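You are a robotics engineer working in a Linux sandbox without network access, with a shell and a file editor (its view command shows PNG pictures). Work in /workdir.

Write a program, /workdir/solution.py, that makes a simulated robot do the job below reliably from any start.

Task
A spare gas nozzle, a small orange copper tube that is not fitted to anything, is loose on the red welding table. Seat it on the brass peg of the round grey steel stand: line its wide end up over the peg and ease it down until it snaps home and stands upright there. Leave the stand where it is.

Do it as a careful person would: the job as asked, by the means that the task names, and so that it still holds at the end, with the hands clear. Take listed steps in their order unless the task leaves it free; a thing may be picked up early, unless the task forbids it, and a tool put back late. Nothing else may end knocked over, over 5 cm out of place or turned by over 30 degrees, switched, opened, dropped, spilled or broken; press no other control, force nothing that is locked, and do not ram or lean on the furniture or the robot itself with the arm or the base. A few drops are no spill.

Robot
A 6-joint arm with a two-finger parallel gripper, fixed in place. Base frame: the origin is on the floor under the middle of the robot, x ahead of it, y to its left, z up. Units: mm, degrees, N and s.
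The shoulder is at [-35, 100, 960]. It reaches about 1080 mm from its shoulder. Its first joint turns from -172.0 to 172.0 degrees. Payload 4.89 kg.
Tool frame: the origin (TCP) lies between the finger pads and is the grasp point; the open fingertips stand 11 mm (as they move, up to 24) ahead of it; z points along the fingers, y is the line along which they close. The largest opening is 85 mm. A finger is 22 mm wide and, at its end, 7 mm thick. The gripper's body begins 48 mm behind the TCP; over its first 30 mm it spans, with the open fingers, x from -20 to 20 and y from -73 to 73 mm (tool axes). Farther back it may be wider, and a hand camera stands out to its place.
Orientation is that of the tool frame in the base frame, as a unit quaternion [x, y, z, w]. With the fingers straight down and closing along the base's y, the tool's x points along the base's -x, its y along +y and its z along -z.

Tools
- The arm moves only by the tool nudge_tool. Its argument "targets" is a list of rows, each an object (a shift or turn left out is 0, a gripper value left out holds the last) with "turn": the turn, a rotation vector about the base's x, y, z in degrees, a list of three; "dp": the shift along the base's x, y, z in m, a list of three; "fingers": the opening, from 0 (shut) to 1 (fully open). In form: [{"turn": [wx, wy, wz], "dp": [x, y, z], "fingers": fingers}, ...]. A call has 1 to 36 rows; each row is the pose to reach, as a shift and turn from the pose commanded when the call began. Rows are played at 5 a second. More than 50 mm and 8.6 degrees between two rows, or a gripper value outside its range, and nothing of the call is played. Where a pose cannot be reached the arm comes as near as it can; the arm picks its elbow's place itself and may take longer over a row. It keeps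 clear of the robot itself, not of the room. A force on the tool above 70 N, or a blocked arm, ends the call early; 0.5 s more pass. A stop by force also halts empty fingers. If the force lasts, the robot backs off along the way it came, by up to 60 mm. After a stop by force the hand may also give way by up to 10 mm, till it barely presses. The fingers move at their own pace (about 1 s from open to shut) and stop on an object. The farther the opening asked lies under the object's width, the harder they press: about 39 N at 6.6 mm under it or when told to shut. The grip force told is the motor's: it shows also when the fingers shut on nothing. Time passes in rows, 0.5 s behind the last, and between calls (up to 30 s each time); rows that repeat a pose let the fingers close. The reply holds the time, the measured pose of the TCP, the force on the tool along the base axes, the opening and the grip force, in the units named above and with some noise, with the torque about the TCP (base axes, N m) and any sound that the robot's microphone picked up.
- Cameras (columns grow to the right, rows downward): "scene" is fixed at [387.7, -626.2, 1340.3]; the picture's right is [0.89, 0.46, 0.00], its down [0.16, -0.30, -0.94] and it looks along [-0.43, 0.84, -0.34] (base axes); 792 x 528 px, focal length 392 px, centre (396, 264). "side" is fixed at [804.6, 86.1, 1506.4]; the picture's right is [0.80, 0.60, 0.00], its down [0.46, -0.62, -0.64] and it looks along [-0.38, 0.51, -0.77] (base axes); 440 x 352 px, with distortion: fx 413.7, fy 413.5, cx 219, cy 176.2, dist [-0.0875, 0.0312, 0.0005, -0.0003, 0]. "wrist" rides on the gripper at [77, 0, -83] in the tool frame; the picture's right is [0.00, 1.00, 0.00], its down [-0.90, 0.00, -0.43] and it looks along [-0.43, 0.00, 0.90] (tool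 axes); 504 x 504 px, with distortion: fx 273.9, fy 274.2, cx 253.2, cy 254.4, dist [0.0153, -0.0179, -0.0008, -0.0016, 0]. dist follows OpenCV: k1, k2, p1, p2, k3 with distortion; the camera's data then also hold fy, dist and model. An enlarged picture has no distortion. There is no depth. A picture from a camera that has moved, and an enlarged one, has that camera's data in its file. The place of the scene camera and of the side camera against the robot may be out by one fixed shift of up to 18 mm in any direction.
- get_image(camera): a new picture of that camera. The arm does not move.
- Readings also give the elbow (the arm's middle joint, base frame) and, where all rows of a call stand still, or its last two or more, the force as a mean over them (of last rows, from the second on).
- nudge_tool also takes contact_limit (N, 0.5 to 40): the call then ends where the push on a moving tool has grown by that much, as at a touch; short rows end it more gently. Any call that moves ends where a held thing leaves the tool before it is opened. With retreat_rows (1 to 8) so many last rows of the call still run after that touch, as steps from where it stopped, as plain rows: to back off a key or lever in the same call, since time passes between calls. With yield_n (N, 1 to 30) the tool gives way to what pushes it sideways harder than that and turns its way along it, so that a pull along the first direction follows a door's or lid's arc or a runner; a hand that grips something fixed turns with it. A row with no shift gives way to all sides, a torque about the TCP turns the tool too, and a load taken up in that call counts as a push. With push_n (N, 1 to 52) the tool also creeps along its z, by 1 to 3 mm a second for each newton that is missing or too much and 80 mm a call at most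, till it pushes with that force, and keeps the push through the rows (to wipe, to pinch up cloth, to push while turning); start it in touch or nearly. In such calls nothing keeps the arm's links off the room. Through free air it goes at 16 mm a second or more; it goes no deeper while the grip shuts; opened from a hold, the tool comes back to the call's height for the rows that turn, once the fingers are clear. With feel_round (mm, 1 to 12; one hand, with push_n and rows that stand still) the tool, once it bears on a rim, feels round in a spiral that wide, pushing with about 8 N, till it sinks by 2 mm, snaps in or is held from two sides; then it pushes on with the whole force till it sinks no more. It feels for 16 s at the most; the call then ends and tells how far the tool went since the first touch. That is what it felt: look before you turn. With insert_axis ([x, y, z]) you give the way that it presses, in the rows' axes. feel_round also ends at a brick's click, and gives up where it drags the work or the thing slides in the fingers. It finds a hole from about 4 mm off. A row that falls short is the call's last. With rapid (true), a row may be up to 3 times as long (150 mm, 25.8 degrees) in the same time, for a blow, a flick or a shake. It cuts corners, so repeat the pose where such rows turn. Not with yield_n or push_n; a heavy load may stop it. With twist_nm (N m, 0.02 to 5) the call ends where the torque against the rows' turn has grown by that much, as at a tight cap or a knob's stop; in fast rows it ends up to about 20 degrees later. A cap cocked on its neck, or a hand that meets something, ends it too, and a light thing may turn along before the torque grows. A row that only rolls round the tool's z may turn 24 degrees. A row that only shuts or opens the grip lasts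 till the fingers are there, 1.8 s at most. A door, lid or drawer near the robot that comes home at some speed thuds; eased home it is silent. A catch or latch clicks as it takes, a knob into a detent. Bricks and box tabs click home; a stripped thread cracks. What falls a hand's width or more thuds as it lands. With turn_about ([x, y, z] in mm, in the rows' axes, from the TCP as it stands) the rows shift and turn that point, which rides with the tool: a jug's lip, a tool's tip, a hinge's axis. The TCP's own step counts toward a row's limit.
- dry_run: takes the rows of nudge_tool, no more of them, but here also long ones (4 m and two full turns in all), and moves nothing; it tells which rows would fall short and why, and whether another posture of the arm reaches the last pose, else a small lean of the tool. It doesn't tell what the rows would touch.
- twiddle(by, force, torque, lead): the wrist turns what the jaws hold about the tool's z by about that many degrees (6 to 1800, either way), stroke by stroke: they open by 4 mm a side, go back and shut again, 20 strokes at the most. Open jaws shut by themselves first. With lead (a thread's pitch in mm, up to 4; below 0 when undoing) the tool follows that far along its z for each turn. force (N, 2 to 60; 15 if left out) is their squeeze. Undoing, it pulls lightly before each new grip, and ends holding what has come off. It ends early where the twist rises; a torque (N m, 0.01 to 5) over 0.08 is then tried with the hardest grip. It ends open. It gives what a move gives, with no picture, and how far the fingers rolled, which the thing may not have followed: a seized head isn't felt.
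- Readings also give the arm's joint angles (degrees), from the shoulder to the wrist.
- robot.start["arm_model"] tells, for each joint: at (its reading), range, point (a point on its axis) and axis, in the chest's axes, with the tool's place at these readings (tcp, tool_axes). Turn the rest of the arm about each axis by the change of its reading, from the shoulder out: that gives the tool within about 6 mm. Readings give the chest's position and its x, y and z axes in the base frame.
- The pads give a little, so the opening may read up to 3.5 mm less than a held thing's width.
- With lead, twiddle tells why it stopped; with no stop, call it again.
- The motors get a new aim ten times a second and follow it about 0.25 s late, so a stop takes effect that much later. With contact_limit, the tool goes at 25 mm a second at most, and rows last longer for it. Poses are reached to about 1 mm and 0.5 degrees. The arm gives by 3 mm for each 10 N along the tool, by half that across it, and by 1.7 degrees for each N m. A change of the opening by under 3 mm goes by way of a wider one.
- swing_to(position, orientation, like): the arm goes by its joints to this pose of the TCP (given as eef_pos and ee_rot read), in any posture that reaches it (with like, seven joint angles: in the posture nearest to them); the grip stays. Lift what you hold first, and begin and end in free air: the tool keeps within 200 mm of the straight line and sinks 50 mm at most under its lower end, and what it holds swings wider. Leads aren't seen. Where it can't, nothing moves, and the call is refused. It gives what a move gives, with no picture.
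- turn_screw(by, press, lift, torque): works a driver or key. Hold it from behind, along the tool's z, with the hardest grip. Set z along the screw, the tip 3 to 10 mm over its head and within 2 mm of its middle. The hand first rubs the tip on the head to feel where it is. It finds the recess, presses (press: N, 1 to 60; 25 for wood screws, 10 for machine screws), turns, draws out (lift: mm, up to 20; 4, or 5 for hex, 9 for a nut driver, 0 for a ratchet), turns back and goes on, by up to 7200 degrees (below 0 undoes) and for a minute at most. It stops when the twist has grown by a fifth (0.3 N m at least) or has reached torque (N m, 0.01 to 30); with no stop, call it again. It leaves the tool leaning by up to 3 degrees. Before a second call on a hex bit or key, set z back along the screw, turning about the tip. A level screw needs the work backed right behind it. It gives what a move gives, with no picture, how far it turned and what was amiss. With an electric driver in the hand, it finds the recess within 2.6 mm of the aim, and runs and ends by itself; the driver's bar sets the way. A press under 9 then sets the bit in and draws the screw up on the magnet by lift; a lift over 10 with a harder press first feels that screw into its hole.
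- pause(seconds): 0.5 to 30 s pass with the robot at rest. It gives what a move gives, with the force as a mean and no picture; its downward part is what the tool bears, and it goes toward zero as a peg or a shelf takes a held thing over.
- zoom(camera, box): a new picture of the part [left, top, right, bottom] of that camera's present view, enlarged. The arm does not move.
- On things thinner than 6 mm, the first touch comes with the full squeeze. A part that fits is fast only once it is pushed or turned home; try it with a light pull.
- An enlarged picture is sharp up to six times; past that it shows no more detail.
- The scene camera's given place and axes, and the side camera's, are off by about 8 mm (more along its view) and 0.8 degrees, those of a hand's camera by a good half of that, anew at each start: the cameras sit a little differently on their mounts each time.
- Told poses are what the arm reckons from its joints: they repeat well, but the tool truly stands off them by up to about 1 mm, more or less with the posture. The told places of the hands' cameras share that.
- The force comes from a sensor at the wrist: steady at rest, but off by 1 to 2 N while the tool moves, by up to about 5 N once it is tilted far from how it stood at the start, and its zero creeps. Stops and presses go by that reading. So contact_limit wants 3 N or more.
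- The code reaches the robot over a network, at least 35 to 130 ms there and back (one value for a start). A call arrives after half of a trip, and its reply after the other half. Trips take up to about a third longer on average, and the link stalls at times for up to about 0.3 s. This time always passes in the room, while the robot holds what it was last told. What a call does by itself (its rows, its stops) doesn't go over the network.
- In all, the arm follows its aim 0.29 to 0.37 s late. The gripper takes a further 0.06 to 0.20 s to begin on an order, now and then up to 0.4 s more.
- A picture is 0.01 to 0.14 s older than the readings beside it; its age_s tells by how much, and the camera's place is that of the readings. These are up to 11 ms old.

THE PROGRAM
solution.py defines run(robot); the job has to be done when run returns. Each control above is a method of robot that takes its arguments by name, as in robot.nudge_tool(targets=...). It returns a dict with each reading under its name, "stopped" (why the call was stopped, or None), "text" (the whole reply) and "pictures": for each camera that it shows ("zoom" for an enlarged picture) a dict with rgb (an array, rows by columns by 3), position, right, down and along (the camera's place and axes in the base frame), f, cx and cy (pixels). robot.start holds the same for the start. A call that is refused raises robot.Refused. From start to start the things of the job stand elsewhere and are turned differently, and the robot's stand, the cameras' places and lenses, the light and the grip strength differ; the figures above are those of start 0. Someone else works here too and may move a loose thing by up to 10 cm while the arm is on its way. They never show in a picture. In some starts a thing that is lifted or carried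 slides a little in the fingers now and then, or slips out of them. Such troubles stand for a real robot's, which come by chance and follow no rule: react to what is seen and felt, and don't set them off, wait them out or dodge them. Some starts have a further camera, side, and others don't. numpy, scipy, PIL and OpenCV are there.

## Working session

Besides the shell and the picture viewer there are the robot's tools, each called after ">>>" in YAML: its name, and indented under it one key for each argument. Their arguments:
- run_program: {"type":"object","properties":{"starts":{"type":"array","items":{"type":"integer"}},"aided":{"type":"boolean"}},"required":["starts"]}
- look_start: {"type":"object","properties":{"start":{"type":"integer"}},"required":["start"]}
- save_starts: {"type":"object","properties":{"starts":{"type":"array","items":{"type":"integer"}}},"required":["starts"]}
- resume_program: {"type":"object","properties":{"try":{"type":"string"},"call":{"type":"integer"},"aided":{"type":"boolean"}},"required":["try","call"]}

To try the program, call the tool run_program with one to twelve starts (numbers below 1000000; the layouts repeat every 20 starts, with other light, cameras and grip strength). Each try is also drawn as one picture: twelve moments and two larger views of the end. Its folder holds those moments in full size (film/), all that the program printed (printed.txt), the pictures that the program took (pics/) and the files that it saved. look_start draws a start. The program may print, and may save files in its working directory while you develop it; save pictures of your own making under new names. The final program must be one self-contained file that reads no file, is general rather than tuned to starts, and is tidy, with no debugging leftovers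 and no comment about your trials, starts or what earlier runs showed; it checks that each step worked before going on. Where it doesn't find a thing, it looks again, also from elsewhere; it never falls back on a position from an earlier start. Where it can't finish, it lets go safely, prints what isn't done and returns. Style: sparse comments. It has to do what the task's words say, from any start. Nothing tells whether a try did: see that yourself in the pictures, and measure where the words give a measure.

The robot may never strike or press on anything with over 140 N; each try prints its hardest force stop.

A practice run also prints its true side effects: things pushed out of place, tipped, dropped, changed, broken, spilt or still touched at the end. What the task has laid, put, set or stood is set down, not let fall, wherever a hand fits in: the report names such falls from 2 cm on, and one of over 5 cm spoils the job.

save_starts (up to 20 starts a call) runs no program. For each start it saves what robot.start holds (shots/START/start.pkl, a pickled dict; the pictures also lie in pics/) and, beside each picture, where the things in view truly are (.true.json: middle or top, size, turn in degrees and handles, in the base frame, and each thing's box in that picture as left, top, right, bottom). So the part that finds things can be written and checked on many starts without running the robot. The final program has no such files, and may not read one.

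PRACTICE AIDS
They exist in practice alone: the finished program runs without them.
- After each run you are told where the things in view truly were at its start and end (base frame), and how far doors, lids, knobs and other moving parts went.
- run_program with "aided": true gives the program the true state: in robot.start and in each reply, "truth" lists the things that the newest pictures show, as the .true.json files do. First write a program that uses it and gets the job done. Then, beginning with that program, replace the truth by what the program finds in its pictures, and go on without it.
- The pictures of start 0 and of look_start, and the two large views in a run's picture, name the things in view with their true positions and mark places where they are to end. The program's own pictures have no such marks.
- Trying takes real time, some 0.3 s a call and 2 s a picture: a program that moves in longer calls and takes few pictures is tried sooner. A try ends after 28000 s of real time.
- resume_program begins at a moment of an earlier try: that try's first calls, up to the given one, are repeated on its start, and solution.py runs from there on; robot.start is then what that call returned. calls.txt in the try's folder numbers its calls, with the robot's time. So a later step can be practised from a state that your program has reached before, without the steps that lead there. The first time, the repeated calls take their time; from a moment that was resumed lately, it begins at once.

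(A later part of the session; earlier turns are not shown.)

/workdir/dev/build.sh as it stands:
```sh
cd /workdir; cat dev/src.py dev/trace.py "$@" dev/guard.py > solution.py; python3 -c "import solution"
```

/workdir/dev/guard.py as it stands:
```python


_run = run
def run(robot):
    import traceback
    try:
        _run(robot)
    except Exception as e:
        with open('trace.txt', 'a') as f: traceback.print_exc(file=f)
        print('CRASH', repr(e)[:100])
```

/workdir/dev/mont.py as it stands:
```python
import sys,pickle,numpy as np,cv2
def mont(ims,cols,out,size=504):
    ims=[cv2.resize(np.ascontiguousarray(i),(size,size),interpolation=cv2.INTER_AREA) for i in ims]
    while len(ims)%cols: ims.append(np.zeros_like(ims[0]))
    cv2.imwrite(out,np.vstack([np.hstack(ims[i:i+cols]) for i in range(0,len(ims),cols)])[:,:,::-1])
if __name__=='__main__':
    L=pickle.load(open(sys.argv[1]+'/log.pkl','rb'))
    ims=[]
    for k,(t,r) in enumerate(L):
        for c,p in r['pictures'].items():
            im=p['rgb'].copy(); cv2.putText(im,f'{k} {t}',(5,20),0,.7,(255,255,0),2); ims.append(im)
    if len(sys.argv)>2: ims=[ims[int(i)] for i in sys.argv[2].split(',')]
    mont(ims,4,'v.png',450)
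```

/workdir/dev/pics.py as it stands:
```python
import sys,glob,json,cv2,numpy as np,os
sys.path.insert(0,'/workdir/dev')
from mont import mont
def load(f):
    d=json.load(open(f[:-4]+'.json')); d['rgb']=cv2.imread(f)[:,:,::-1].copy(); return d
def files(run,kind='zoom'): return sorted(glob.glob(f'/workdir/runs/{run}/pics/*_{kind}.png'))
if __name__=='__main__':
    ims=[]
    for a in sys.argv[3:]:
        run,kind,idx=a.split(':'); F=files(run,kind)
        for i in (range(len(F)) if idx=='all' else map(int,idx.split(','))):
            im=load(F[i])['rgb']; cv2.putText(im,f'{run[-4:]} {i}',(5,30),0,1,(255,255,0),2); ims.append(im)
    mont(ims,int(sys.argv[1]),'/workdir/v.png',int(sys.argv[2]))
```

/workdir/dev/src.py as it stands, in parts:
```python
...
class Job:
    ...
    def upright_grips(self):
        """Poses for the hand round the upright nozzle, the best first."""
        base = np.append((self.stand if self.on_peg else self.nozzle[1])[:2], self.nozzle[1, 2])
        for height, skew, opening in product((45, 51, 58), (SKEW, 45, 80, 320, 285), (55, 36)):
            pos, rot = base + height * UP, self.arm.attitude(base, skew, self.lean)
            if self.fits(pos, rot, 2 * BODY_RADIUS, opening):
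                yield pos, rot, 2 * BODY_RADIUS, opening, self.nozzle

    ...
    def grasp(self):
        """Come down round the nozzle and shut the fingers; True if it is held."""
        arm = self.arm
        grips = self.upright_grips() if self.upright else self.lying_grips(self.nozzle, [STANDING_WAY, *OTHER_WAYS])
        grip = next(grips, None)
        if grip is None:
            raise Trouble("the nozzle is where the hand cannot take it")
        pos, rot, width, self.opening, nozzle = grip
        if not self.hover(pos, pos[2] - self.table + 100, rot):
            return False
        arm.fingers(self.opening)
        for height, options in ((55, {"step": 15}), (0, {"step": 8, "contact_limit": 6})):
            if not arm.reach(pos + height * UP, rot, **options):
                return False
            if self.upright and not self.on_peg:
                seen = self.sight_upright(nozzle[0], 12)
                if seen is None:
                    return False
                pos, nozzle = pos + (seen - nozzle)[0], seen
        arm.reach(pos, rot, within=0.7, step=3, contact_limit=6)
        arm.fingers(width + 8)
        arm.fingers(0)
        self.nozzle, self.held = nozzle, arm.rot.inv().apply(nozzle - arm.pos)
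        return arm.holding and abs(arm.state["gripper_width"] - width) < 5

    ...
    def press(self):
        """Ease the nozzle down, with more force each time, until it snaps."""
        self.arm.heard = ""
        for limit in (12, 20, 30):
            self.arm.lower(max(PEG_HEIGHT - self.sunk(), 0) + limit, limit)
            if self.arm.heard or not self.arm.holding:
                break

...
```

```bash
cd /workdir && for r in 014_start65 014_start69; do grep -v "^sight_held->view" runs/$r/trace.txt | cut -c1-170 | tail -n +3; echo; done; grep -c "  !" runs/014*/trace.txt;  grep -v "^sight_held->view" runs/014_start43/trace.txt | cut -c1-150 | awk 'NR<45'; wc -l runs/014_start43/trace.txt
```

```text
spot_nozzles->[[725. 530.2 785. ]] 
sight_upright->[[743. 528.5 819.7] [743. 528.5 749.7]] 
sight_upright->[[743.3 528.1 819.9] [743.3 528.1 749.9]] 
sight_upright->[[743.3 527.4 819.9] [743.3 527.4 749.9]] 
grasp->True [[742.6 527.6 795.3] [13.7 41.9 -0. ] 55 20.4 43.3 [[ 16.7 0.6 -18.2] [-30. 0.6 34. ]]]
  ! 37.2 [742.6 528.  868.8] 0.0 STOP ['stopped in row 8: the held thing left the tool; the commanded pose is now the measured one']
carry->False 
thread->False 
put_down->None [[[743.3 527.8 893.4] [743.3 527.8 823.4]] [13.6 41.9 -0. ] [-0.1 0.8 0.6] 0.0]
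sight_upright->[[747.1 529.7 819.8] [747.1 529.7 749.8]] 
sight_upright->[[747. 529.3 819.9] [747. 529.3 749.9]] 
sight_upright->[[747.1 529. 819.9] [747.1 529. 749.9]] 
grasp->True [[747.3 529. 796. ] [13.7 41.4 0. ] 55 19.9 42.2 [[ 15.7 -0.2 -18. ] [-30.6 -0.2 34.4]]]
carry->True 
find_peg->[596.5 669.7 804. ] 
find_peg->[596.5 669.5 804. ] 
find_peg->[596.4 669.9 804. ] 
line_up->True 
enter->True [9.8 [-0.3 1.0 0.5]]
thread->True 
  ! 81.5 [596.5 672.2 819.2] 19.5 STOP ['heard: snap']
press->None [30.7 snap [-0.5 1.5 2.2]]
sight_upright->[[596.5 670.2 842.8] [596.5 670.2 772.8]] 
sight_upright->[[596.6 669.9 843.2] [596.6 669.9 773.2]] 
seated->True [-0. -0.5 0.1]

spot_nozzles->[[742.8 532. 784.7]] 
sight_upright->[[741.7 531.6 819.3] [741.7 531.6 749.3]] 
sight_upright->[[742.5 531.9 819.5] [742.5 531.9 749.5]] 
sight_upright->[[742.8 531.9 819.6] [742.8 531.9 749.6]] 
grasp->True [[742.5 532.1 794.5] [13.8 41.9 -0.4] 55 20.4 23.8 [[ 16.7 0.2 -18.7] [-30. 0.6 33.4]]]
sight_held->None [[[ 16.7 0.2 -18.7] [-30. 0.6 33.4]] mouth [742.4 532.2 823.9] tilt 0.1]
carry->False 
thread->False 
put_down->None [[[742.5 532.3 893.9] [742.4 532.2 823.9]] [13.8 41.8 -0.5] [-3.9 2.6 -3.0] 0.0]
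sight_upright->[[745.2 538.1 819.2] [745.2 538.1 749.2]] 
sight_upright->[[745.7 537.7 819.6] [745.7 537.7 749.6]] 
sight_upright->[[746.1 538.2 819.5] [746.1 538.2 749.5]] 
grasp->True [[745.4 538. 794.6] [13.8 41.8 -0.2] 55 20.1 23.8 [[ 17. 0.4 -18.2] [-29.6 0.6 34. ]]]
carry->True 
find_peg->[710.2 683.6 803.7] 
find_peg->[710.3 683.8 803.7] 
line_up->True 
enter->True [9.4 [-4.0 1.2 -2.9]]
thread->True 
  ! 76.0 [710.8 683.4 817.9] 20.1 STOP ['heard: snap']
press->None [30.5 snap [-2.7 2.1 -1.6]]
sight_upright->[[710.2 683.7 842.6] [710.2 683.7 772.6]] 
sight_upright->[[710.4 683.7 842.9] [710.4 683.7 772.9]] 
seated->True [0.5 0.2 0.2]

runs/014_start43/trace.txt:9
runs/014_start44/trace.txt:1
runs/014_start53/trace.txt:1
runs/014_start54/trace.txt:1
runs/014_start56/trace.txt:1
runs/014_start64/trace.txt:1
runs/014_start65/trace.txt:2
runs/014_start69/trace.txt:1
spot_stands->[[712.4 536.4 773. ]] 
calibrate->True [[714.8 538.2 772.9] [ 3.9 -0.1 -0.9] 44.3]
spot_nozzles->[] 
spot_nozzles->[[327.1 908.1 784.9]] 
sight_upright->None 
find_lying->None 
spot_nozzles->[[175.2 905.8 784.9] [333.1 921. 784.9] [ 260.6 1024.1 784.9]] 
sight_upright->None 
find_lying->None 
sight_upright->None 
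find_lying->None 
sight_upright->None 
find_lying->None 
spot_nozzles->[[325. 913.5 784.9]] 
sight_upright->None 
find_lying->None 
spot_nozzles->[[742. 177.3 784.9]] 
sight_upright->[[741. 177.2 818.8] [741. 177.2 748.8]] 
sight_upright->[[741.2 177.2 819.8] [741.2 177.2 749.8]] 
sight_upright->[[741. 177.2 819.9] [741. 177.2 749.9]] 
grasp->True [[741.3 177.1 794.7] [14.4 44.2 0. ] 55 20.0 38.0 [[ 17.3 -0.2 -18.2] [-31.4 -0.2 32. ]]]
sight_held->None [[[ 17.3 -0.2 -18.2] [-31.4 -0.2 32. ]] mouth [741. 177.2 824. ] tilt 0.0]
carry->False 
thread->False 
  ! 71.3 [721.1 160.  860.2] 0.0 STOP ['stopped in row 1: the held thing left the tool; the commanded pose is now the measured one']
put_down->None [[[720.8 160.1 885.4] [720.8 160. 815.4]] [14.2 44.1 0.1] [0.2 0.0 0.7] 0.0]
sight_upright->None 
find_lying->None 
spot_nozzles->[[714.8 203.8 784.9]] 
sight_upright->None 
find_lying->[[733. 248.2 760.3] [729.4 178.3 760.3]] 
grasp->True [[731.6 223.4 777.8] [248.8 47. -0.2] 45 20.8 37.8 [[-29.7 -0.2 -6.3] [ 18. 0.1 44.9]]]
  ! 117.7 [724.3 213.8 795.7] 20.8 STOP []
put_down->None [[[740.9 219. 820.6] [740.9 219.5 750.6]] [180.3 -43.2 0.1] [-0.5 -0.2 0.7] 20.8]
sight_upright->[[740.4 219.8 819. ] [740.4 219.8 749. ]] 
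sight_upright->[[740.2 219.8 819.7] [740.2 219.8 749.7]] 
sight_upright->[[740.2 219.7 819.8] [740.2 219.7 749.8]] 
grasp->True [[740.3 219.7 795.1] [13.7 43.8 -0. ] 55 20.0 38.3 [[ 17. -0. -17.9] [-31.4 -0. 32.6]]]
  ! 145.6 [740.  220.1 862.3] 0.0 STOP ['stopped in row 8: the held thing left the tool; the commanded pose is now the measured one']
carry->False 
thread->False 
put_down->None [[[739.9 220.1 887. ] [739.9 220.1 817. ]] [13.8 43.8 -0.1] [-0.8 -0.2 1.2] 0.0]
sight_upright->[[746.4 226.1 819.4] [746.4 226.1 749.4]] 
sight_upright->[[746.5 225.7 819.6] [746.5 225.7 749.6]] 
101 runs/014_start43/trace.txt
```

```bash
cd /workdir && cut -c1-190 runs/014_start43/trace.txt | awk 'NR>=45' | grep -v "^sight_upright"; ls runs/014_start43/pics | wc -l; cut -c1-190 runs/014_start69/trace.txt | sed -n 5,10p; ls runs/014_start69/pics | grep png
```

```text
grasp->True [[746.1 226.3 794.5] [14.3 44.3 0.5] 55 20.0 37.7 [[ 17.6 0.5 -18. ] [-31.3 0.1 32.1]]]
sight_held->view [[[ 17.4 -0.2 -18.4] [-31.3 -0.6 31.8]] mouth [745.8 226.8 824.4] tilt 0.1]
  ! 172.3 [737.3 399.7 867.5] 0.0 STOP ['stopped in row 15: the held thing left the tool; the commanded pose is now the measured one']
carry->False 
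thread->False 
put_down->None [[[736.9 399.6 892.9] [736.7 399.9 822.9]] [14.1 44.2 -0. ] [-0.4 1.0 1.0] 0.0]
find_lying->None 
spot_nozzles->[[690.9 328.8 784.9]] 
find_lying->[[666.6 340.7 760.3] [733.7 320.6 760.3]] 
grasp->True [[691.2 332.8 776.9] [316.2 47.2 0.4] 45 20.8 38.5 [[-29.7 -0.7 -7.7] [ 17.9 -0.3 43.7]]]
  ! 212.9 [686.  333.  860.3] 0.0 STOP ['stopped in row 25: the held thing left the tool; the commanded pose is now the measured one']
put_down->None [[[701.6 347.5 882.4] [691.3 338.3 813.7]] [196.9 -31.4 0.4] [-0.9 0.3 0.1] 0.0]
find_lying->[[696.7 397.4 760.3] [686.9 328.1 760.3]] 
grasp->True [[693. 372.6 777.7] [231.7 47.2 -0.3] 45 20.8 37.9 [[-29.8 -0.3 -6.6] [ 17.8 0.3 44.7]]]
  ! 258.4 [685.5 371.  795.2] 20.8 STOP []
put_down->None [[[700.6 379.6 820.3] [700.3 380.1 750.3]] [180. -42.8 -0.1] [0.3 0.1 0.7] 20.8]
grasp->True [[699.5 380.8 795.2] [13.9 44.5 -0. ] 55 19.6 38.3 [[ 16.9 0.3 -17.8] [-32.2 0.3 32.2]]]
sight_held->None [[[ 16.9 0.3 -17.8] [-32.2 0.3 32.2]] mouth [699.5 380.5 823.3] tilt 0.0]
carry->False 
thread->False 
put_down->None [[[699.5 380.5 893.3] [699.5 380.5 823.3]] [13.9 44.5 -0. ] [0.5 0.6 0.5] 0.0]
grasp->True [[697.6 381.1 794.4] [14.3 44.2 0.2] 55 19.6 37.7 [[ 17.6 0.3 -18.2] [-31.2 0.2 32. ]]]
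  ! 312.3 [697.2 381.  868.8] 0.0 STOP ['stopped in row 8: the held thing left the tool; the commanded pose is now the measured one']
carry->False 
thread->False 
put_down->None [[[697.4 380.7 894.1] [697.4 380.7 824.1]] [14.2 44.2 0.2] [-0.4 0.0 0.2] 0.0]
grasp->True [[695.9 380.6 795.2] [14.3 44.5 0.4] 55 19.6 37.7 [[ 17.6 0.1 -17.1] [-31.5 -0.2 32.8]]]
sight_held->view [[[ 17.9 -1.1 -17.7] [-31.2 -1.1 32.3]] mouth [695.5 381.4 824.6] tilt 0.3]
sight_held->view [[[ 17.6 -1.1 -17.4] [-31.3 -1. 32.6]] mouth [706.7 473.6 823.4] tilt 0.3]
sight_held->view [[[ 17.8 -0.9 -17.5] [-31.3 -0.8 32.4]] mouth [714.8 538.1 824.4] tilt 0.2]
carry->True 
sight_held->view [[[ 17.8 -0.9 -17.5] [-31.3 -0.8 32.4]] mouth [714.8 538.1 824.5] tilt 0.2]
find_peg->[714.7 538.2 803.9] 
sight_held->view [[[ 17.6 -0.9 -17.5] [-31.5 -0.9 32.4]] mouth [714.7 537.7 809.1] tilt 0.2]
find_peg->[714.7 538.1 803.9] 
line_up->True 
  ! 349.6 [715.8 537.2 839.2] 19.6 STOP []
enter->True [9.9 [-0.1 -0.3 -0.4]]
thread->True 
  ! 353.2 [715.3 537.3 818.1] 19.6 STOP ['heard: snap']
press->None [31.0 snap [-0.1 0.9 1.2]]
seated->True [-0.1 -0.2 0. ]
126
sight_upright->[[742.5 531.9 819.5] [742.5 531.9 749.5]] 
sight_upright->[[742.8 531.9 819.6] [742.8 531.9 749.6]] 
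grasp->True [[742.5 532.1 794.5] [13.8 41.9 -0.4] 55 20.4 23.8 [[ 16.7 0.2 -18.7] [-30. 0.6 33.4]]]
sight_held->None [[[ 16.7 0.2 -18.7] [-30. 0.6 33.4]] mouth [742.4 532.2 823.9] tilt 0.1]
carry->False 
thread->False 
000_scene.png
000_side.png
000_wrist.png
003_wrist.png
004_zoom.png
006_zoom.png
009_zoom.png
011_zoom.png
015_wrist.png
017_zoom.png
022_zoom.png
025_zoom.png
036_zoom.png
041_zoom.png
044_zoom.png
051_zoom.png
054_zoom.png
056_zoom.png
057_zoom.png
060_zoom.png
069_zoom.png
071_zoom.png
072_zoom.png
```

```bash
cd /workdir && sed -i 's/product((45, 51, 58), (SKEW/product((33, 51, 58), (SKEW/' dev/src.py && sed -i 's/for height, options in ((55, {"step": 15}), (0, /for height, options in ((nozzle[:, 2].max() + 32 - pos[2], {"step": 15}), (0, /' dev/src.py && sed -i 's/self.hover(pos, pos\[2\] - self.table + 100, rot)/self.hover(pos, rot=rot)/' dev/src.py && sh dev/build.sh && cat > dev/sum.sh <<'EOF'
# usage: sum.sh RUNPREFIX
cd /workdir
for d in runs/$1*; do echo "== $d: $(grep -c '^grasp->True' $d/trace.txt) grasps, left $(grep -c 'left the tool' $d/trace.txt), heldNone $(grep -c '^sight_held->None' $d/trace.txt), lying $(grep -c '^find_lying->\[' $d/trace.txt), graspFalse $(grep -c '^grasp->False' $d/trace.txt), enterFalse $(grep -c '^enter->False' $d/trace.txt), pegNone $(grep -c '^find_peg->None' $d/trace.txt), seatedFalse $(grep -c '^seated->False' $d/trace.txt), calFalse $(grep -c '^calibrate->False' $d/trace.txt), snap $(grep -c '^press.*snap' $d/trace.txt)"; done
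EOF
```

```text
(no output)
```

>>> run_program:
  starts: [43,44,54,56,64,65,69,20]

```text
start 43: the program ran to its end; ended at 187 s after 116 calls; force stops 0; side effects: none; picture: runs/015_start43/film.png
truly, at the start (base frame, mm): nozzle stand middle [716.0, 538.0, 777.0], turned -61.0 degrees; thin test plate middle [530.0, 675.0, 769.0], turned -50.0 degrees; thick test plate middle [531.0, 668.0, 762.0], turned -42.0 degrees; welded test plate middle [546.0, 681.0, 774.0], turned -7.0 degrees; steel base plate middle [430.0, 726.0, 754.0], turned -45.0 degrees
truly, at the end (base frame, mm): nozzle stand middle [716.0, 538.0, 777.0], turned -61.0 degrees; new gas nozzle middle [716.0, 538.0, 808.0], turned -55.0 degrees; welded test plate middle [546.0, 681.0, 774.0], turned -7.0 degrees; thin test plate middle [530.0, 675.0, 769.0], turned -50.0 degrees; thick test plate middle [531.0, 668.0, 762.0], turned -42.0 degrees; steel base plate middle [430.0, 726.0, 754.0], turned -45.0 degrees
truly, parts that move: torch trigger slides from 0 (shut) to 5 (open) mm: -0 at the start, -0 to -0 on the way, -0 at the end
The nozzle is seated on the peg.

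start 44: the program ran to its end; ended at 84 s after 64 calls; force stops 0; side effects: none; picture: runs/015_start44/film.png
truly, at the start (base frame, mm): nozzle stand middle [467.0, 588.0, 777.0], turned 146.0 degrees
truly, at the end (base frame, mm): nozzle stand middle [467.0, 589.0, 777.0], turned 146.0 degrees; new gas nozzle middle [467.0, 589.0, 808.0], turned -35.0 degrees
The nozzle is seated on the peg.

start 54: the program ran to its end; ended at 80 s after 61 calls; force stops 0; side effects: none; picture: runs/015_start54/film.png
truly, at the start (base frame, mm): nozzle stand middle [633.0, 504.0, 777.0], turned 10.0 degrees; new gas nozzle middle [742.0, 460.0, 785.0], turned -45.0 degrees
truly, at the end (base frame, mm): nozzle stand middle [633.0, 504.0, 777.0], turned 10.0 degrees; new gas nozzle middle [633.0, 504.0, 808.0], turned -52.0 degrees
The nozzle is seated on the peg.

start 56: the program ran to its end; ended at 63 s after 43 calls; force stops 0; side effects: none; picture: runs/015_start56/film.png
truly, at the start (base frame, mm): nozzle stand middle [645.0, 641.0, 777.0], turned 52.0 degrees
truly, at the end (base frame, mm): nozzle stand middle [645.0, 641.0, 777.0], turned 52.0 degrees; new gas nozzle middle [645.0, 640.0, 808.0], turned -46.0 degrees
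The nozzle is seated on the peg.

start 64: the program ran to its end; ended at 103 s after 74 calls; force stops 0; side effects: none; picture: runs/015_start64/film.png
truly, at the start (base frame, mm): nozzle stand middle [467.0, 588.0, 777.0], turned 146.0 degrees; new gas nozzle middle [742.0, 530.0, 785.0], turned -45.0 degrees
truly, at the end (base frame, mm): nozzle stand middle [467.0, 588.0, 777.0], turned 146.0 degrees; new gas nozzle middle [467.0, 588.0, 808.0], turned -38.0 degrees
The nozzle is seated on the peg.

start 65: the program ran to its end; ended at 268 s after 143 calls; force stops 0; side effects: none; picture: runs/015_start65/film.png
truly, at the start (base frame, mm): nozzle stand middle [595.0, 672.0, 777.0], turned 5.0 degrees
truly, at the end (base frame, mm): nozzle stand middle [596.0, 672.0, 777.0], turned 5.0 degrees; new gas nozzle middle [596.0, 672.0, 808.0], turned -148.0 degrees; thick test plate middle [531.0, 1022.0, 762.0], turned -42.0 degrees; thin test plate middle [530.0, 1028.0, 769.0], turned -50.0 degrees; welded test plate middle [547.0, 1035.0, 774.0], turned -7.0 degrees
The nozzle is seated on the peg.

start 69: the program ran to its end; ended at 67 s after 45 calls; force stops 0; side effects: none; picture: runs/015_start69/film.png
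truly, at the start (base frame, mm): nozzle stand middle [711.0, 682.0, 777.0], turned 139.0 degrees
truly, at the end (base frame, mm): nozzle stand middle [711.0, 682.0, 777.0], turned 139.0 degrees; new gas nozzle middle [711.0, 682.0, 808.0], turned -37.0 degrees; welded test plate middle [547.0, 1035.0, 774.0], turned -7.0 degrees
The nozzle is seated on the peg.

start 20: the program ran to its end; ended at 69 s after 49 calls; force stops 0; side effects: none; picture: runs/015_start20/film.png
truly, at the start (base frame, mm): nozzle stand middle [648.0, 496.0, 777.0], turned -4.0 degrees
truly, at the end (base frame, mm): nozzle stand middle [648.0, 496.0, 777.0], turned -4.0 degrees; new gas nozzle middle [648.0, 496.0, 808.0], turned -43.0 degrees
The nozzle is seated on the peg.
```

```bash
cd /workdir && sh dev/sum.sh 015; grep -h "^sight_held\|^grasp\|left the" runs/015_start43/trace.txt | cut -c1-150 | head -40
```

```text
== runs/015_start20: 1 grasps, left 0, heldNone 0, lying 0, graspFalse 0, enterFalse 0, pegNone 0, seatedFalse 0, calFalse 0, snap 1
== runs/015_start43: 3 grasps, left 1, heldNone 0, lying 1, graspFalse 0, enterFalse 0, pegNone 0, seatedFalse 0, calFalse 0, snap 1
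== runs/015_start44: 1 grasps, left 0, heldNone 0, lying 0, graspFalse 0, enterFalse 0, pegNone 0, seatedFalse 0, calFalse 0, snap 1
== runs/015_start54: 1 grasps, left 0, heldNone 0, lying 0, graspFalse 0, enterFalse 0, pegNone 0, seatedFalse 0, calFalse 0, snap 1
== runs/015_start56: 1 grasps, left 0, heldNone 0, lying 0, graspFalse 0, enterFalse 0, pegNone 0, seatedFalse 0, calFalse 0, snap 1
== runs/015_start64: 2 grasps, left 0, heldNone 1, lying 0, graspFalse 0, enterFalse 0, pegNone 0, seatedFalse 0, calFalse 0, snap 1
== runs/015_start65: 6 grasps, left 2, heldNone 0, lying 3, graspFalse 0, enterFalse 0, pegNone 0, seatedFalse 0, calFalse 0, snap 1
== runs/015_start69: 1 grasps, left 0, heldNone 0, lying 0, graspFalse 0, enterFalse 0, pegNone 0, seatedFalse 0, calFalse 0, snap 1
grasp->True [[740.8 177.2 783.2] [13.3 44.4 -0.4] 55 19.6 37.8 [[ 25.8 0. -26. ] [-23.2 0.4 24. ]]]
sight_held->view [[[ 25.6 -0.5 -26. ] [-23.3 -0.2 24.1]] mouth [741. 177.7 823.3] tilt 0.1]
  ! 75.2 [731.1 424.7 857.3] 0.0 STOP ['heard: thud', 'stopped in row 21: the held thing left the tool; the commanded pose is now the measured one']
grasp->True [[650.8 238.7 776.8] [186.7 47.3 -0.2] 45 20.8 37.3 [[-29.3 -0. -7.5] [ 18.2 -0.4 43.9]]]
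grasp->True [[659.5 239.9 783.1] [14.2 44.6 0. ] 55 20.0 38.3 [[ 25.6 -0.3 -26.1] [-23.6 -0.3 23.7]]]
sight_held->view [[[ 27.2 -0.6 -25.8] [-25.5 -0.6 20.3]] mouth [655.4 238.2 824.6] tilt 4.6]
sight_held->view [[[ 26.9 -1.1 -25.9] [-25.8 -1.1 20.2]] mouth [702.4 474.9 824.5] tilt 0.3]
sight_held->view [[[ 27.1 -0.6 -25.9] [-25.5 -0.5 20.2]] mouth [715.7 537.9 823.4] tilt 0.2]
sight_held->view [[[ 27.1 -0.4 -26. ] [-25.5 -0.4 20.2]] mouth [715.8 537.9 823.4] tilt 0.2]
sight_held->view [[[ 27. -1. -25.8] [-25.6 -1. 20.4]] mouth [714.7 539.7 808.8] tilt 0.2]
sight_held->view [[[ 26.8 -1. -25.9] [-25.8 -0.9 20.3]] mouth [714.2 538.6 808.9] tilt 0.2]
sight_held->view [[[ 27.1 -0.8 -25.7] [-25.5 -0.8 20.5]] mouth [714.9 537.7 809.1] tilt 0.2]
```

```bash
cd /workdir && for r in 015_start65 015_start64 015_start44 015_start54; do echo == $r; grep -v "^sight_upright->\[\|^thread\|^carry\|^line_up" runs/$r/trace.txt | sed 's/stopped in row/row/;s/; the commanded pose.*//' | cut -c1-150 | tail -n +3; done
```

```text
== 015_start65
spot_nozzles->[[727.4 530.2 784.8]] 
grasp->True [[743.4 526.7 782.7] [14.2 41.7 -0.3] 55 20.4 42.8 [[ 25.2 -0.4 -27.3] [-21.4 -0.1 24.9]]]
sight_held->view [[[ 11.5 1.8 -16.2] [-32.2 1.5 38.4]] mouth [745.1 527.5 806.4] tilt 3.1]
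  ! 40.9 [660.7 610.7 870.4] 0.0 STOP ['heard: thud', 'row 10: the held thing left the tool
put_down->None [[[661.6 608.7 890.3] [661.6 609.1 820.3]] [13.8 38.9 0.1] [-1.0 1.9 0.2] 0.0]
sight_upright->None 
find_lying->[[718.4 650.2 760.2] [710.9 580.6 760.2]] 
grasp->True [[714.3 615.6 776.8] [220.8 0.2 -0.4] 45 20.8 43.0 [[-35. -0.4 16.5] [ 35. -0.1 16.8]]]
  ! 79.6 [579.9 560.1 776.6] 20.8 STOP []
put_down->None [[[582.1 595. 760.1] [577.9 525.1 759.8]] [219.6 -0.1 0.4] [1.4 -1.4 1.1] 20.8]
sight_upright->None 
find_lying->[[582.1 594.6 760.2] [578.1 524.7 760.2]] 
grasp->True [[578.5 550.1 777.4] [226.8 46.8 0.2] 45 20.8 43.2 [[-43.1 0.4 -20.7] [ 4.8 -0. 30.3]]]
  ! 126.6 [568.7 547.3 775.9] 20.8 STOP []
put_down->None [[[580.1 560.2 820.5] [580.5 559.8 750.5]] [180. -43.2 -0.1] [-0.6 0.6 1.1] 20.8]
grasp->True [[580.9 557.3 782.4] [14.3 41.2 0.2] 55 19.9 43.0 [[ 24.4 0.1 -28. ] [-21.7 -0.1 24.6]]]
  ! 157.5 [580.8 556.9 856.3] 0.0 STOP ['row 8: the held thing left the tool
put_down->None [[[580.8 556.8 893.5] [580.8 556.9 823.5]] [14.4 41.3 0.1] [-0.5 1.1 0.7] 0.0]
sight_upright->None 
find_lying->[[519.6 510.6 760.2] [560. 567.7 760.2]] 
grasp->True [[533.7 531.2 777.2] [ 6.1 47.4 0.1] 45 20.8 43.0 [[-29.5 0.6 -6.9] [ 17.9 -0. 44.6]]]
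  ! 193.4 [529.  527.2 797.4] 20.8 STOP []
put_down->None [[[539.8 540.2 822.5] [540.6 539.9 752.5]] [179.9 -42.8 -0.2] [0.1 1.4 0.6] 20.8]
grasp->True [[541.2 537.8 782.5] [13.7 41.7 -0.1] 55 19.9 42.9 [[ 24.3 -0.1 -27.8] [-22.3 -0. 24.4]]]
sight_held->view [[[ 24.4 2.1 -28.4] [-21.8 1.7 24.2]] mouth [542.4 537. 824.3] tilt 0.6]
sight_held->view [[[ 24. 1.7 -28.3] [-22. 1.3 24.3]] mouth [571.7 610.6 823.5] tilt 0.5]
sight_held->view [[[ 24.1 1.9 -28.6] [-22. 1.6 24.1]] mouth [596.1 669.9 824.1] tilt 0.4]
sight_held->view [[[ 24. 2. -28.5] [-22.1 1.6 24.2]] mouth [596.1 669.9 824. ] tilt 0.4]
find_peg->[596.6 669.6 803.8] 
sight_held->view [[[ 24.2 2. -28.4] [-21.9 1.7 24.2]] mouth [596.6 670. 809.4] tilt 0.5]
find_peg->[597. 669.5 803.8] 
sight_held->view [[[ 24.2 1.9 -28.5] [-21.9 1.6 24.1]] mouth [596.6 670.2 809.1] tilt 0.4]
find_peg->[597. 669.5 803.8] 
sight_held->view [[[ 24.1 1.7 -28.3] [-22.1 1.5 24.4]] mouth [596.5 670.2 808.6] tilt 0.4]
find_peg->[596.8 669.4 803.8] 
sight_held->view [[[ 24.2 1.6 -28.3] [-21.9 1.3 24.4]] mouth [596. 669.6 809.3] tilt 0.4]
find_peg->[596.8 669.7 803.8] 
enter->True [9.7 [-0.8 2.0 1.9]]
  ! 255.4 [595.9 670.3 805.8] 19.9 STOP ['heard: snap']
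press->None [30.7 snap [-0.1 1.9 2.1]]
seated->True [ 0.1 -0.7 0.1]
== 015_start64
spot_nozzles->[] 
spot_nozzles->[] 
spot_nozzles->[] 
spot_nozzles->[[747.7 529.5 784.7]] 
grasp->True [[742.5 531.1 782.1] [14. 46.5 -0. ] 55 20.5 43.5 [[ 26.9 0. -26. ] [-23.9 0.1 22.1]]]
sight_held->None [[[ 26.9 0. -26. ] [-23.9 0.1 22.1]] mouth [741.8 530.9 824. ] tilt 0.2]
  ! 45.9 [739.8 580.2 836. ] 15.2 STOP []
put_down->None [[[739.5 579.8 873.4] [739.7 579.9 803.4]] [13.9 46.7 0.1] [0.6 -0.3 1.2] 15.2]
grasp->True [[739.2 580.8 782.6] [13.9 46.9 -0.1] 55 19.5 43.6 [[ 26.7 0.7 -25.4] [-24.5 0.8 22.4]]]
sight_held->view [[[ 27.4 -0.7 -25.7] [-23.9 0.1 21.9]] mouth [738.9 580.4 824.7] tilt 0.6]
sight_held->view [[[ 27.4 -0.8 -24.5] [-25.3 -0. 21.6]] mouth [531.6 584.6 823.1] tilt 2.4]
sight_held->view [[[ 27.5 -0.8 -25. ] [-25.2 -0.2 21.1]] mouth [467. 587.2 824.2] tilt 0.1]
sight_held->view [[[ 27.4 -0.6 -24.9] [-25.3 0.1 21.1]] mouth [467.1 587.1 824. ] tilt 0.1]
find_peg->[466.7 587.9 803.7] 
sight_held->view [[[ 27.7 -0.8 -24.7] [-25. -0.1 21.3]] mouth [466.2 587.6 809.1] tilt 0.1]
find_peg->[466.6 588.1 803.7] 
sight_held->view [[[ 27.5 -0.8 -24.8] [-25.2 -0.1 21.2]] mouth [466.2 587.7 808.7] tilt 0.1]
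find_peg->[466.7 588.1 803.7] 
enter->True [10.2 [1.7 -0.5 0.5]]
  ! 91.1 [467.  588.4 806. ] 19.5 STOP ['heard: snap']
press->None [30.7 snap [0.1 0.6 1.7]]
seated->True [-0.3 0. 0. ]
== 015_start44
spot_nozzles->[] 
spot_nozzles->[] 
spot_nozzles->[[717.9 527.3 785.6]] 
grasp->True [[740.7 531.4 783.4] [13.9 43.1 -0. ] 55 20.5 32.0 [[ 25.5 -0.2 -27. ] [-22.3 -0.1 24.1]]]
sight_held->view [[[ 25.5 -1.6 -27.2] [-22. -1.3 24.2]] mouth [739.8 532.8 824.7] tilt 0.4]
sight_held->view [[[ 25.8 -1.6 -27. ] [-21.7 -1.3 24.4]] mouth [529.4 576.3 824.7] tilt 0.3]
sight_held->view [[[ 25.8 -1.8 -27. ] [-21.8 -1.4 24.4]] mouth [465.7 589.3 824.3] tilt 0.3]
sight_held->view [[[ 25.8 -1.7 -27. ] [-21.7 -1.3 24.4]] mouth [465.9 589.3 824.3] tilt 0.3]
find_peg->[465.6 589.8 804.6] 
sight_held->view [[[ 25.5 -1.7 -26.8] [-22. -1.3 24.6]] mouth [464.8 589.2 808.8] tilt 0.3]
find_peg->[465.5 589.6 804.6] 
sight_held->view [[[ 25.8 -1.7 -26.8] [-21.8 -1.2 24.6]] mouth [464.8 589.4 810.5] tilt 0.3]
find_peg->[465.5 589.8 804.6] 
sight_held->view [[[ 25.5 -1.8 -26.9] [-22. -1.4 24.5]] mouth [464.9 590.2 809.9] tilt 0.4]
find_peg->[465.4 589.6 804.6] 
sight_held->view [[[ 25.8 -1.6 -26.9] [-21.8 -1.2 24.5]] mouth [465.2 590.1 809.6] tilt 0.3]
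find_peg->[465.5 589.5 804.6] 
enter->True [9.3 [-0.1 -1.6 2.3]]
  ! 72.2 [467.1 588.9 806.5] 19.8 STOP ['heard: snap']
press->None [30.9 snap [-0.3 -1.1 4.4]]
seated->True [-0.6 -0.4 -0. ]
== 015_start54
spot_nozzles->[[745. 461.1 785. ]] 
grasp->True [[742.8 460.2 782.7] [14.1 47.1 -0.2] 55 20.4 27.9 [[ 27.6 0.3 -25.3] [-23.7 0.4 22.4]]]
sight_held->view [[[ 6. -1. -6.8] [-45. 1. 41. ]] mouth [743.1 459.3 796.2] tilt 1.5]
sight_held->view [[[ 6.2 -1.3 -7.2] [-44.8 0.9 40.6]] mouth [693.5 479.8 823.7] tilt 0.2]
sight_held->view [[[ 6.4 -1.1 -7. ] [-44.6 1. 40.9]] mouth [632.4 504.3 824.5] tilt 0.3]
sight_held->view [[[ 6.3 -1. -7.1] [-44.7 1.1 40.8]] mouth [632.4 504.2 824.5] tilt 0.3]
find_peg->[632.7 503.9 804. ] 
sight_held->view [[[ 6.3 -1.2 -7. ] [-44.7 0.9 40.9]] mouth [632.5 503.4 808.6] tilt 0.3]
find_peg->[632.9 504.1 804. ] 
sight_held->view [[[ 6.2 -1.3 -7. ] [-44.7 0.7 41. ]] mouth [632.5 503.4 808.4] tilt 0.3]
find_peg->[633. 504. 804.] 
sight_held->view [[[ 5.9 -1.1 -6.7] [-45. 1. 41.2]] mouth [632.3 503.4 809.5] tilt 0.4]
find_peg->[633. 504.2 804. ] 
sight_held->view [[[ 6.2 -1.4 -6.7] [-44.8 0.7 41.3]] mouth [632.4 503.6 809.3] tilt 0.4]
find_peg->[633. 504.2 804. ] 
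enter->True [9.6 [0.7 -1.2 0.9]]
  ! 67.8 [634.4 504.4 833.8] 19.6 STOP ['heard: snap']
press->None [31.0 snap [1.8 0.0 1.1]]
seated->True [ 0.3 0.4 -0. ]
```

```bash
cd /workdir && python3 dev/pics.py 5 360 014_start43:wrist:2,3,4 014_start43:zoom:5,7,9,11,13 015_start43:wrist:-2,-1 && echo ok
```

```text
ok
```

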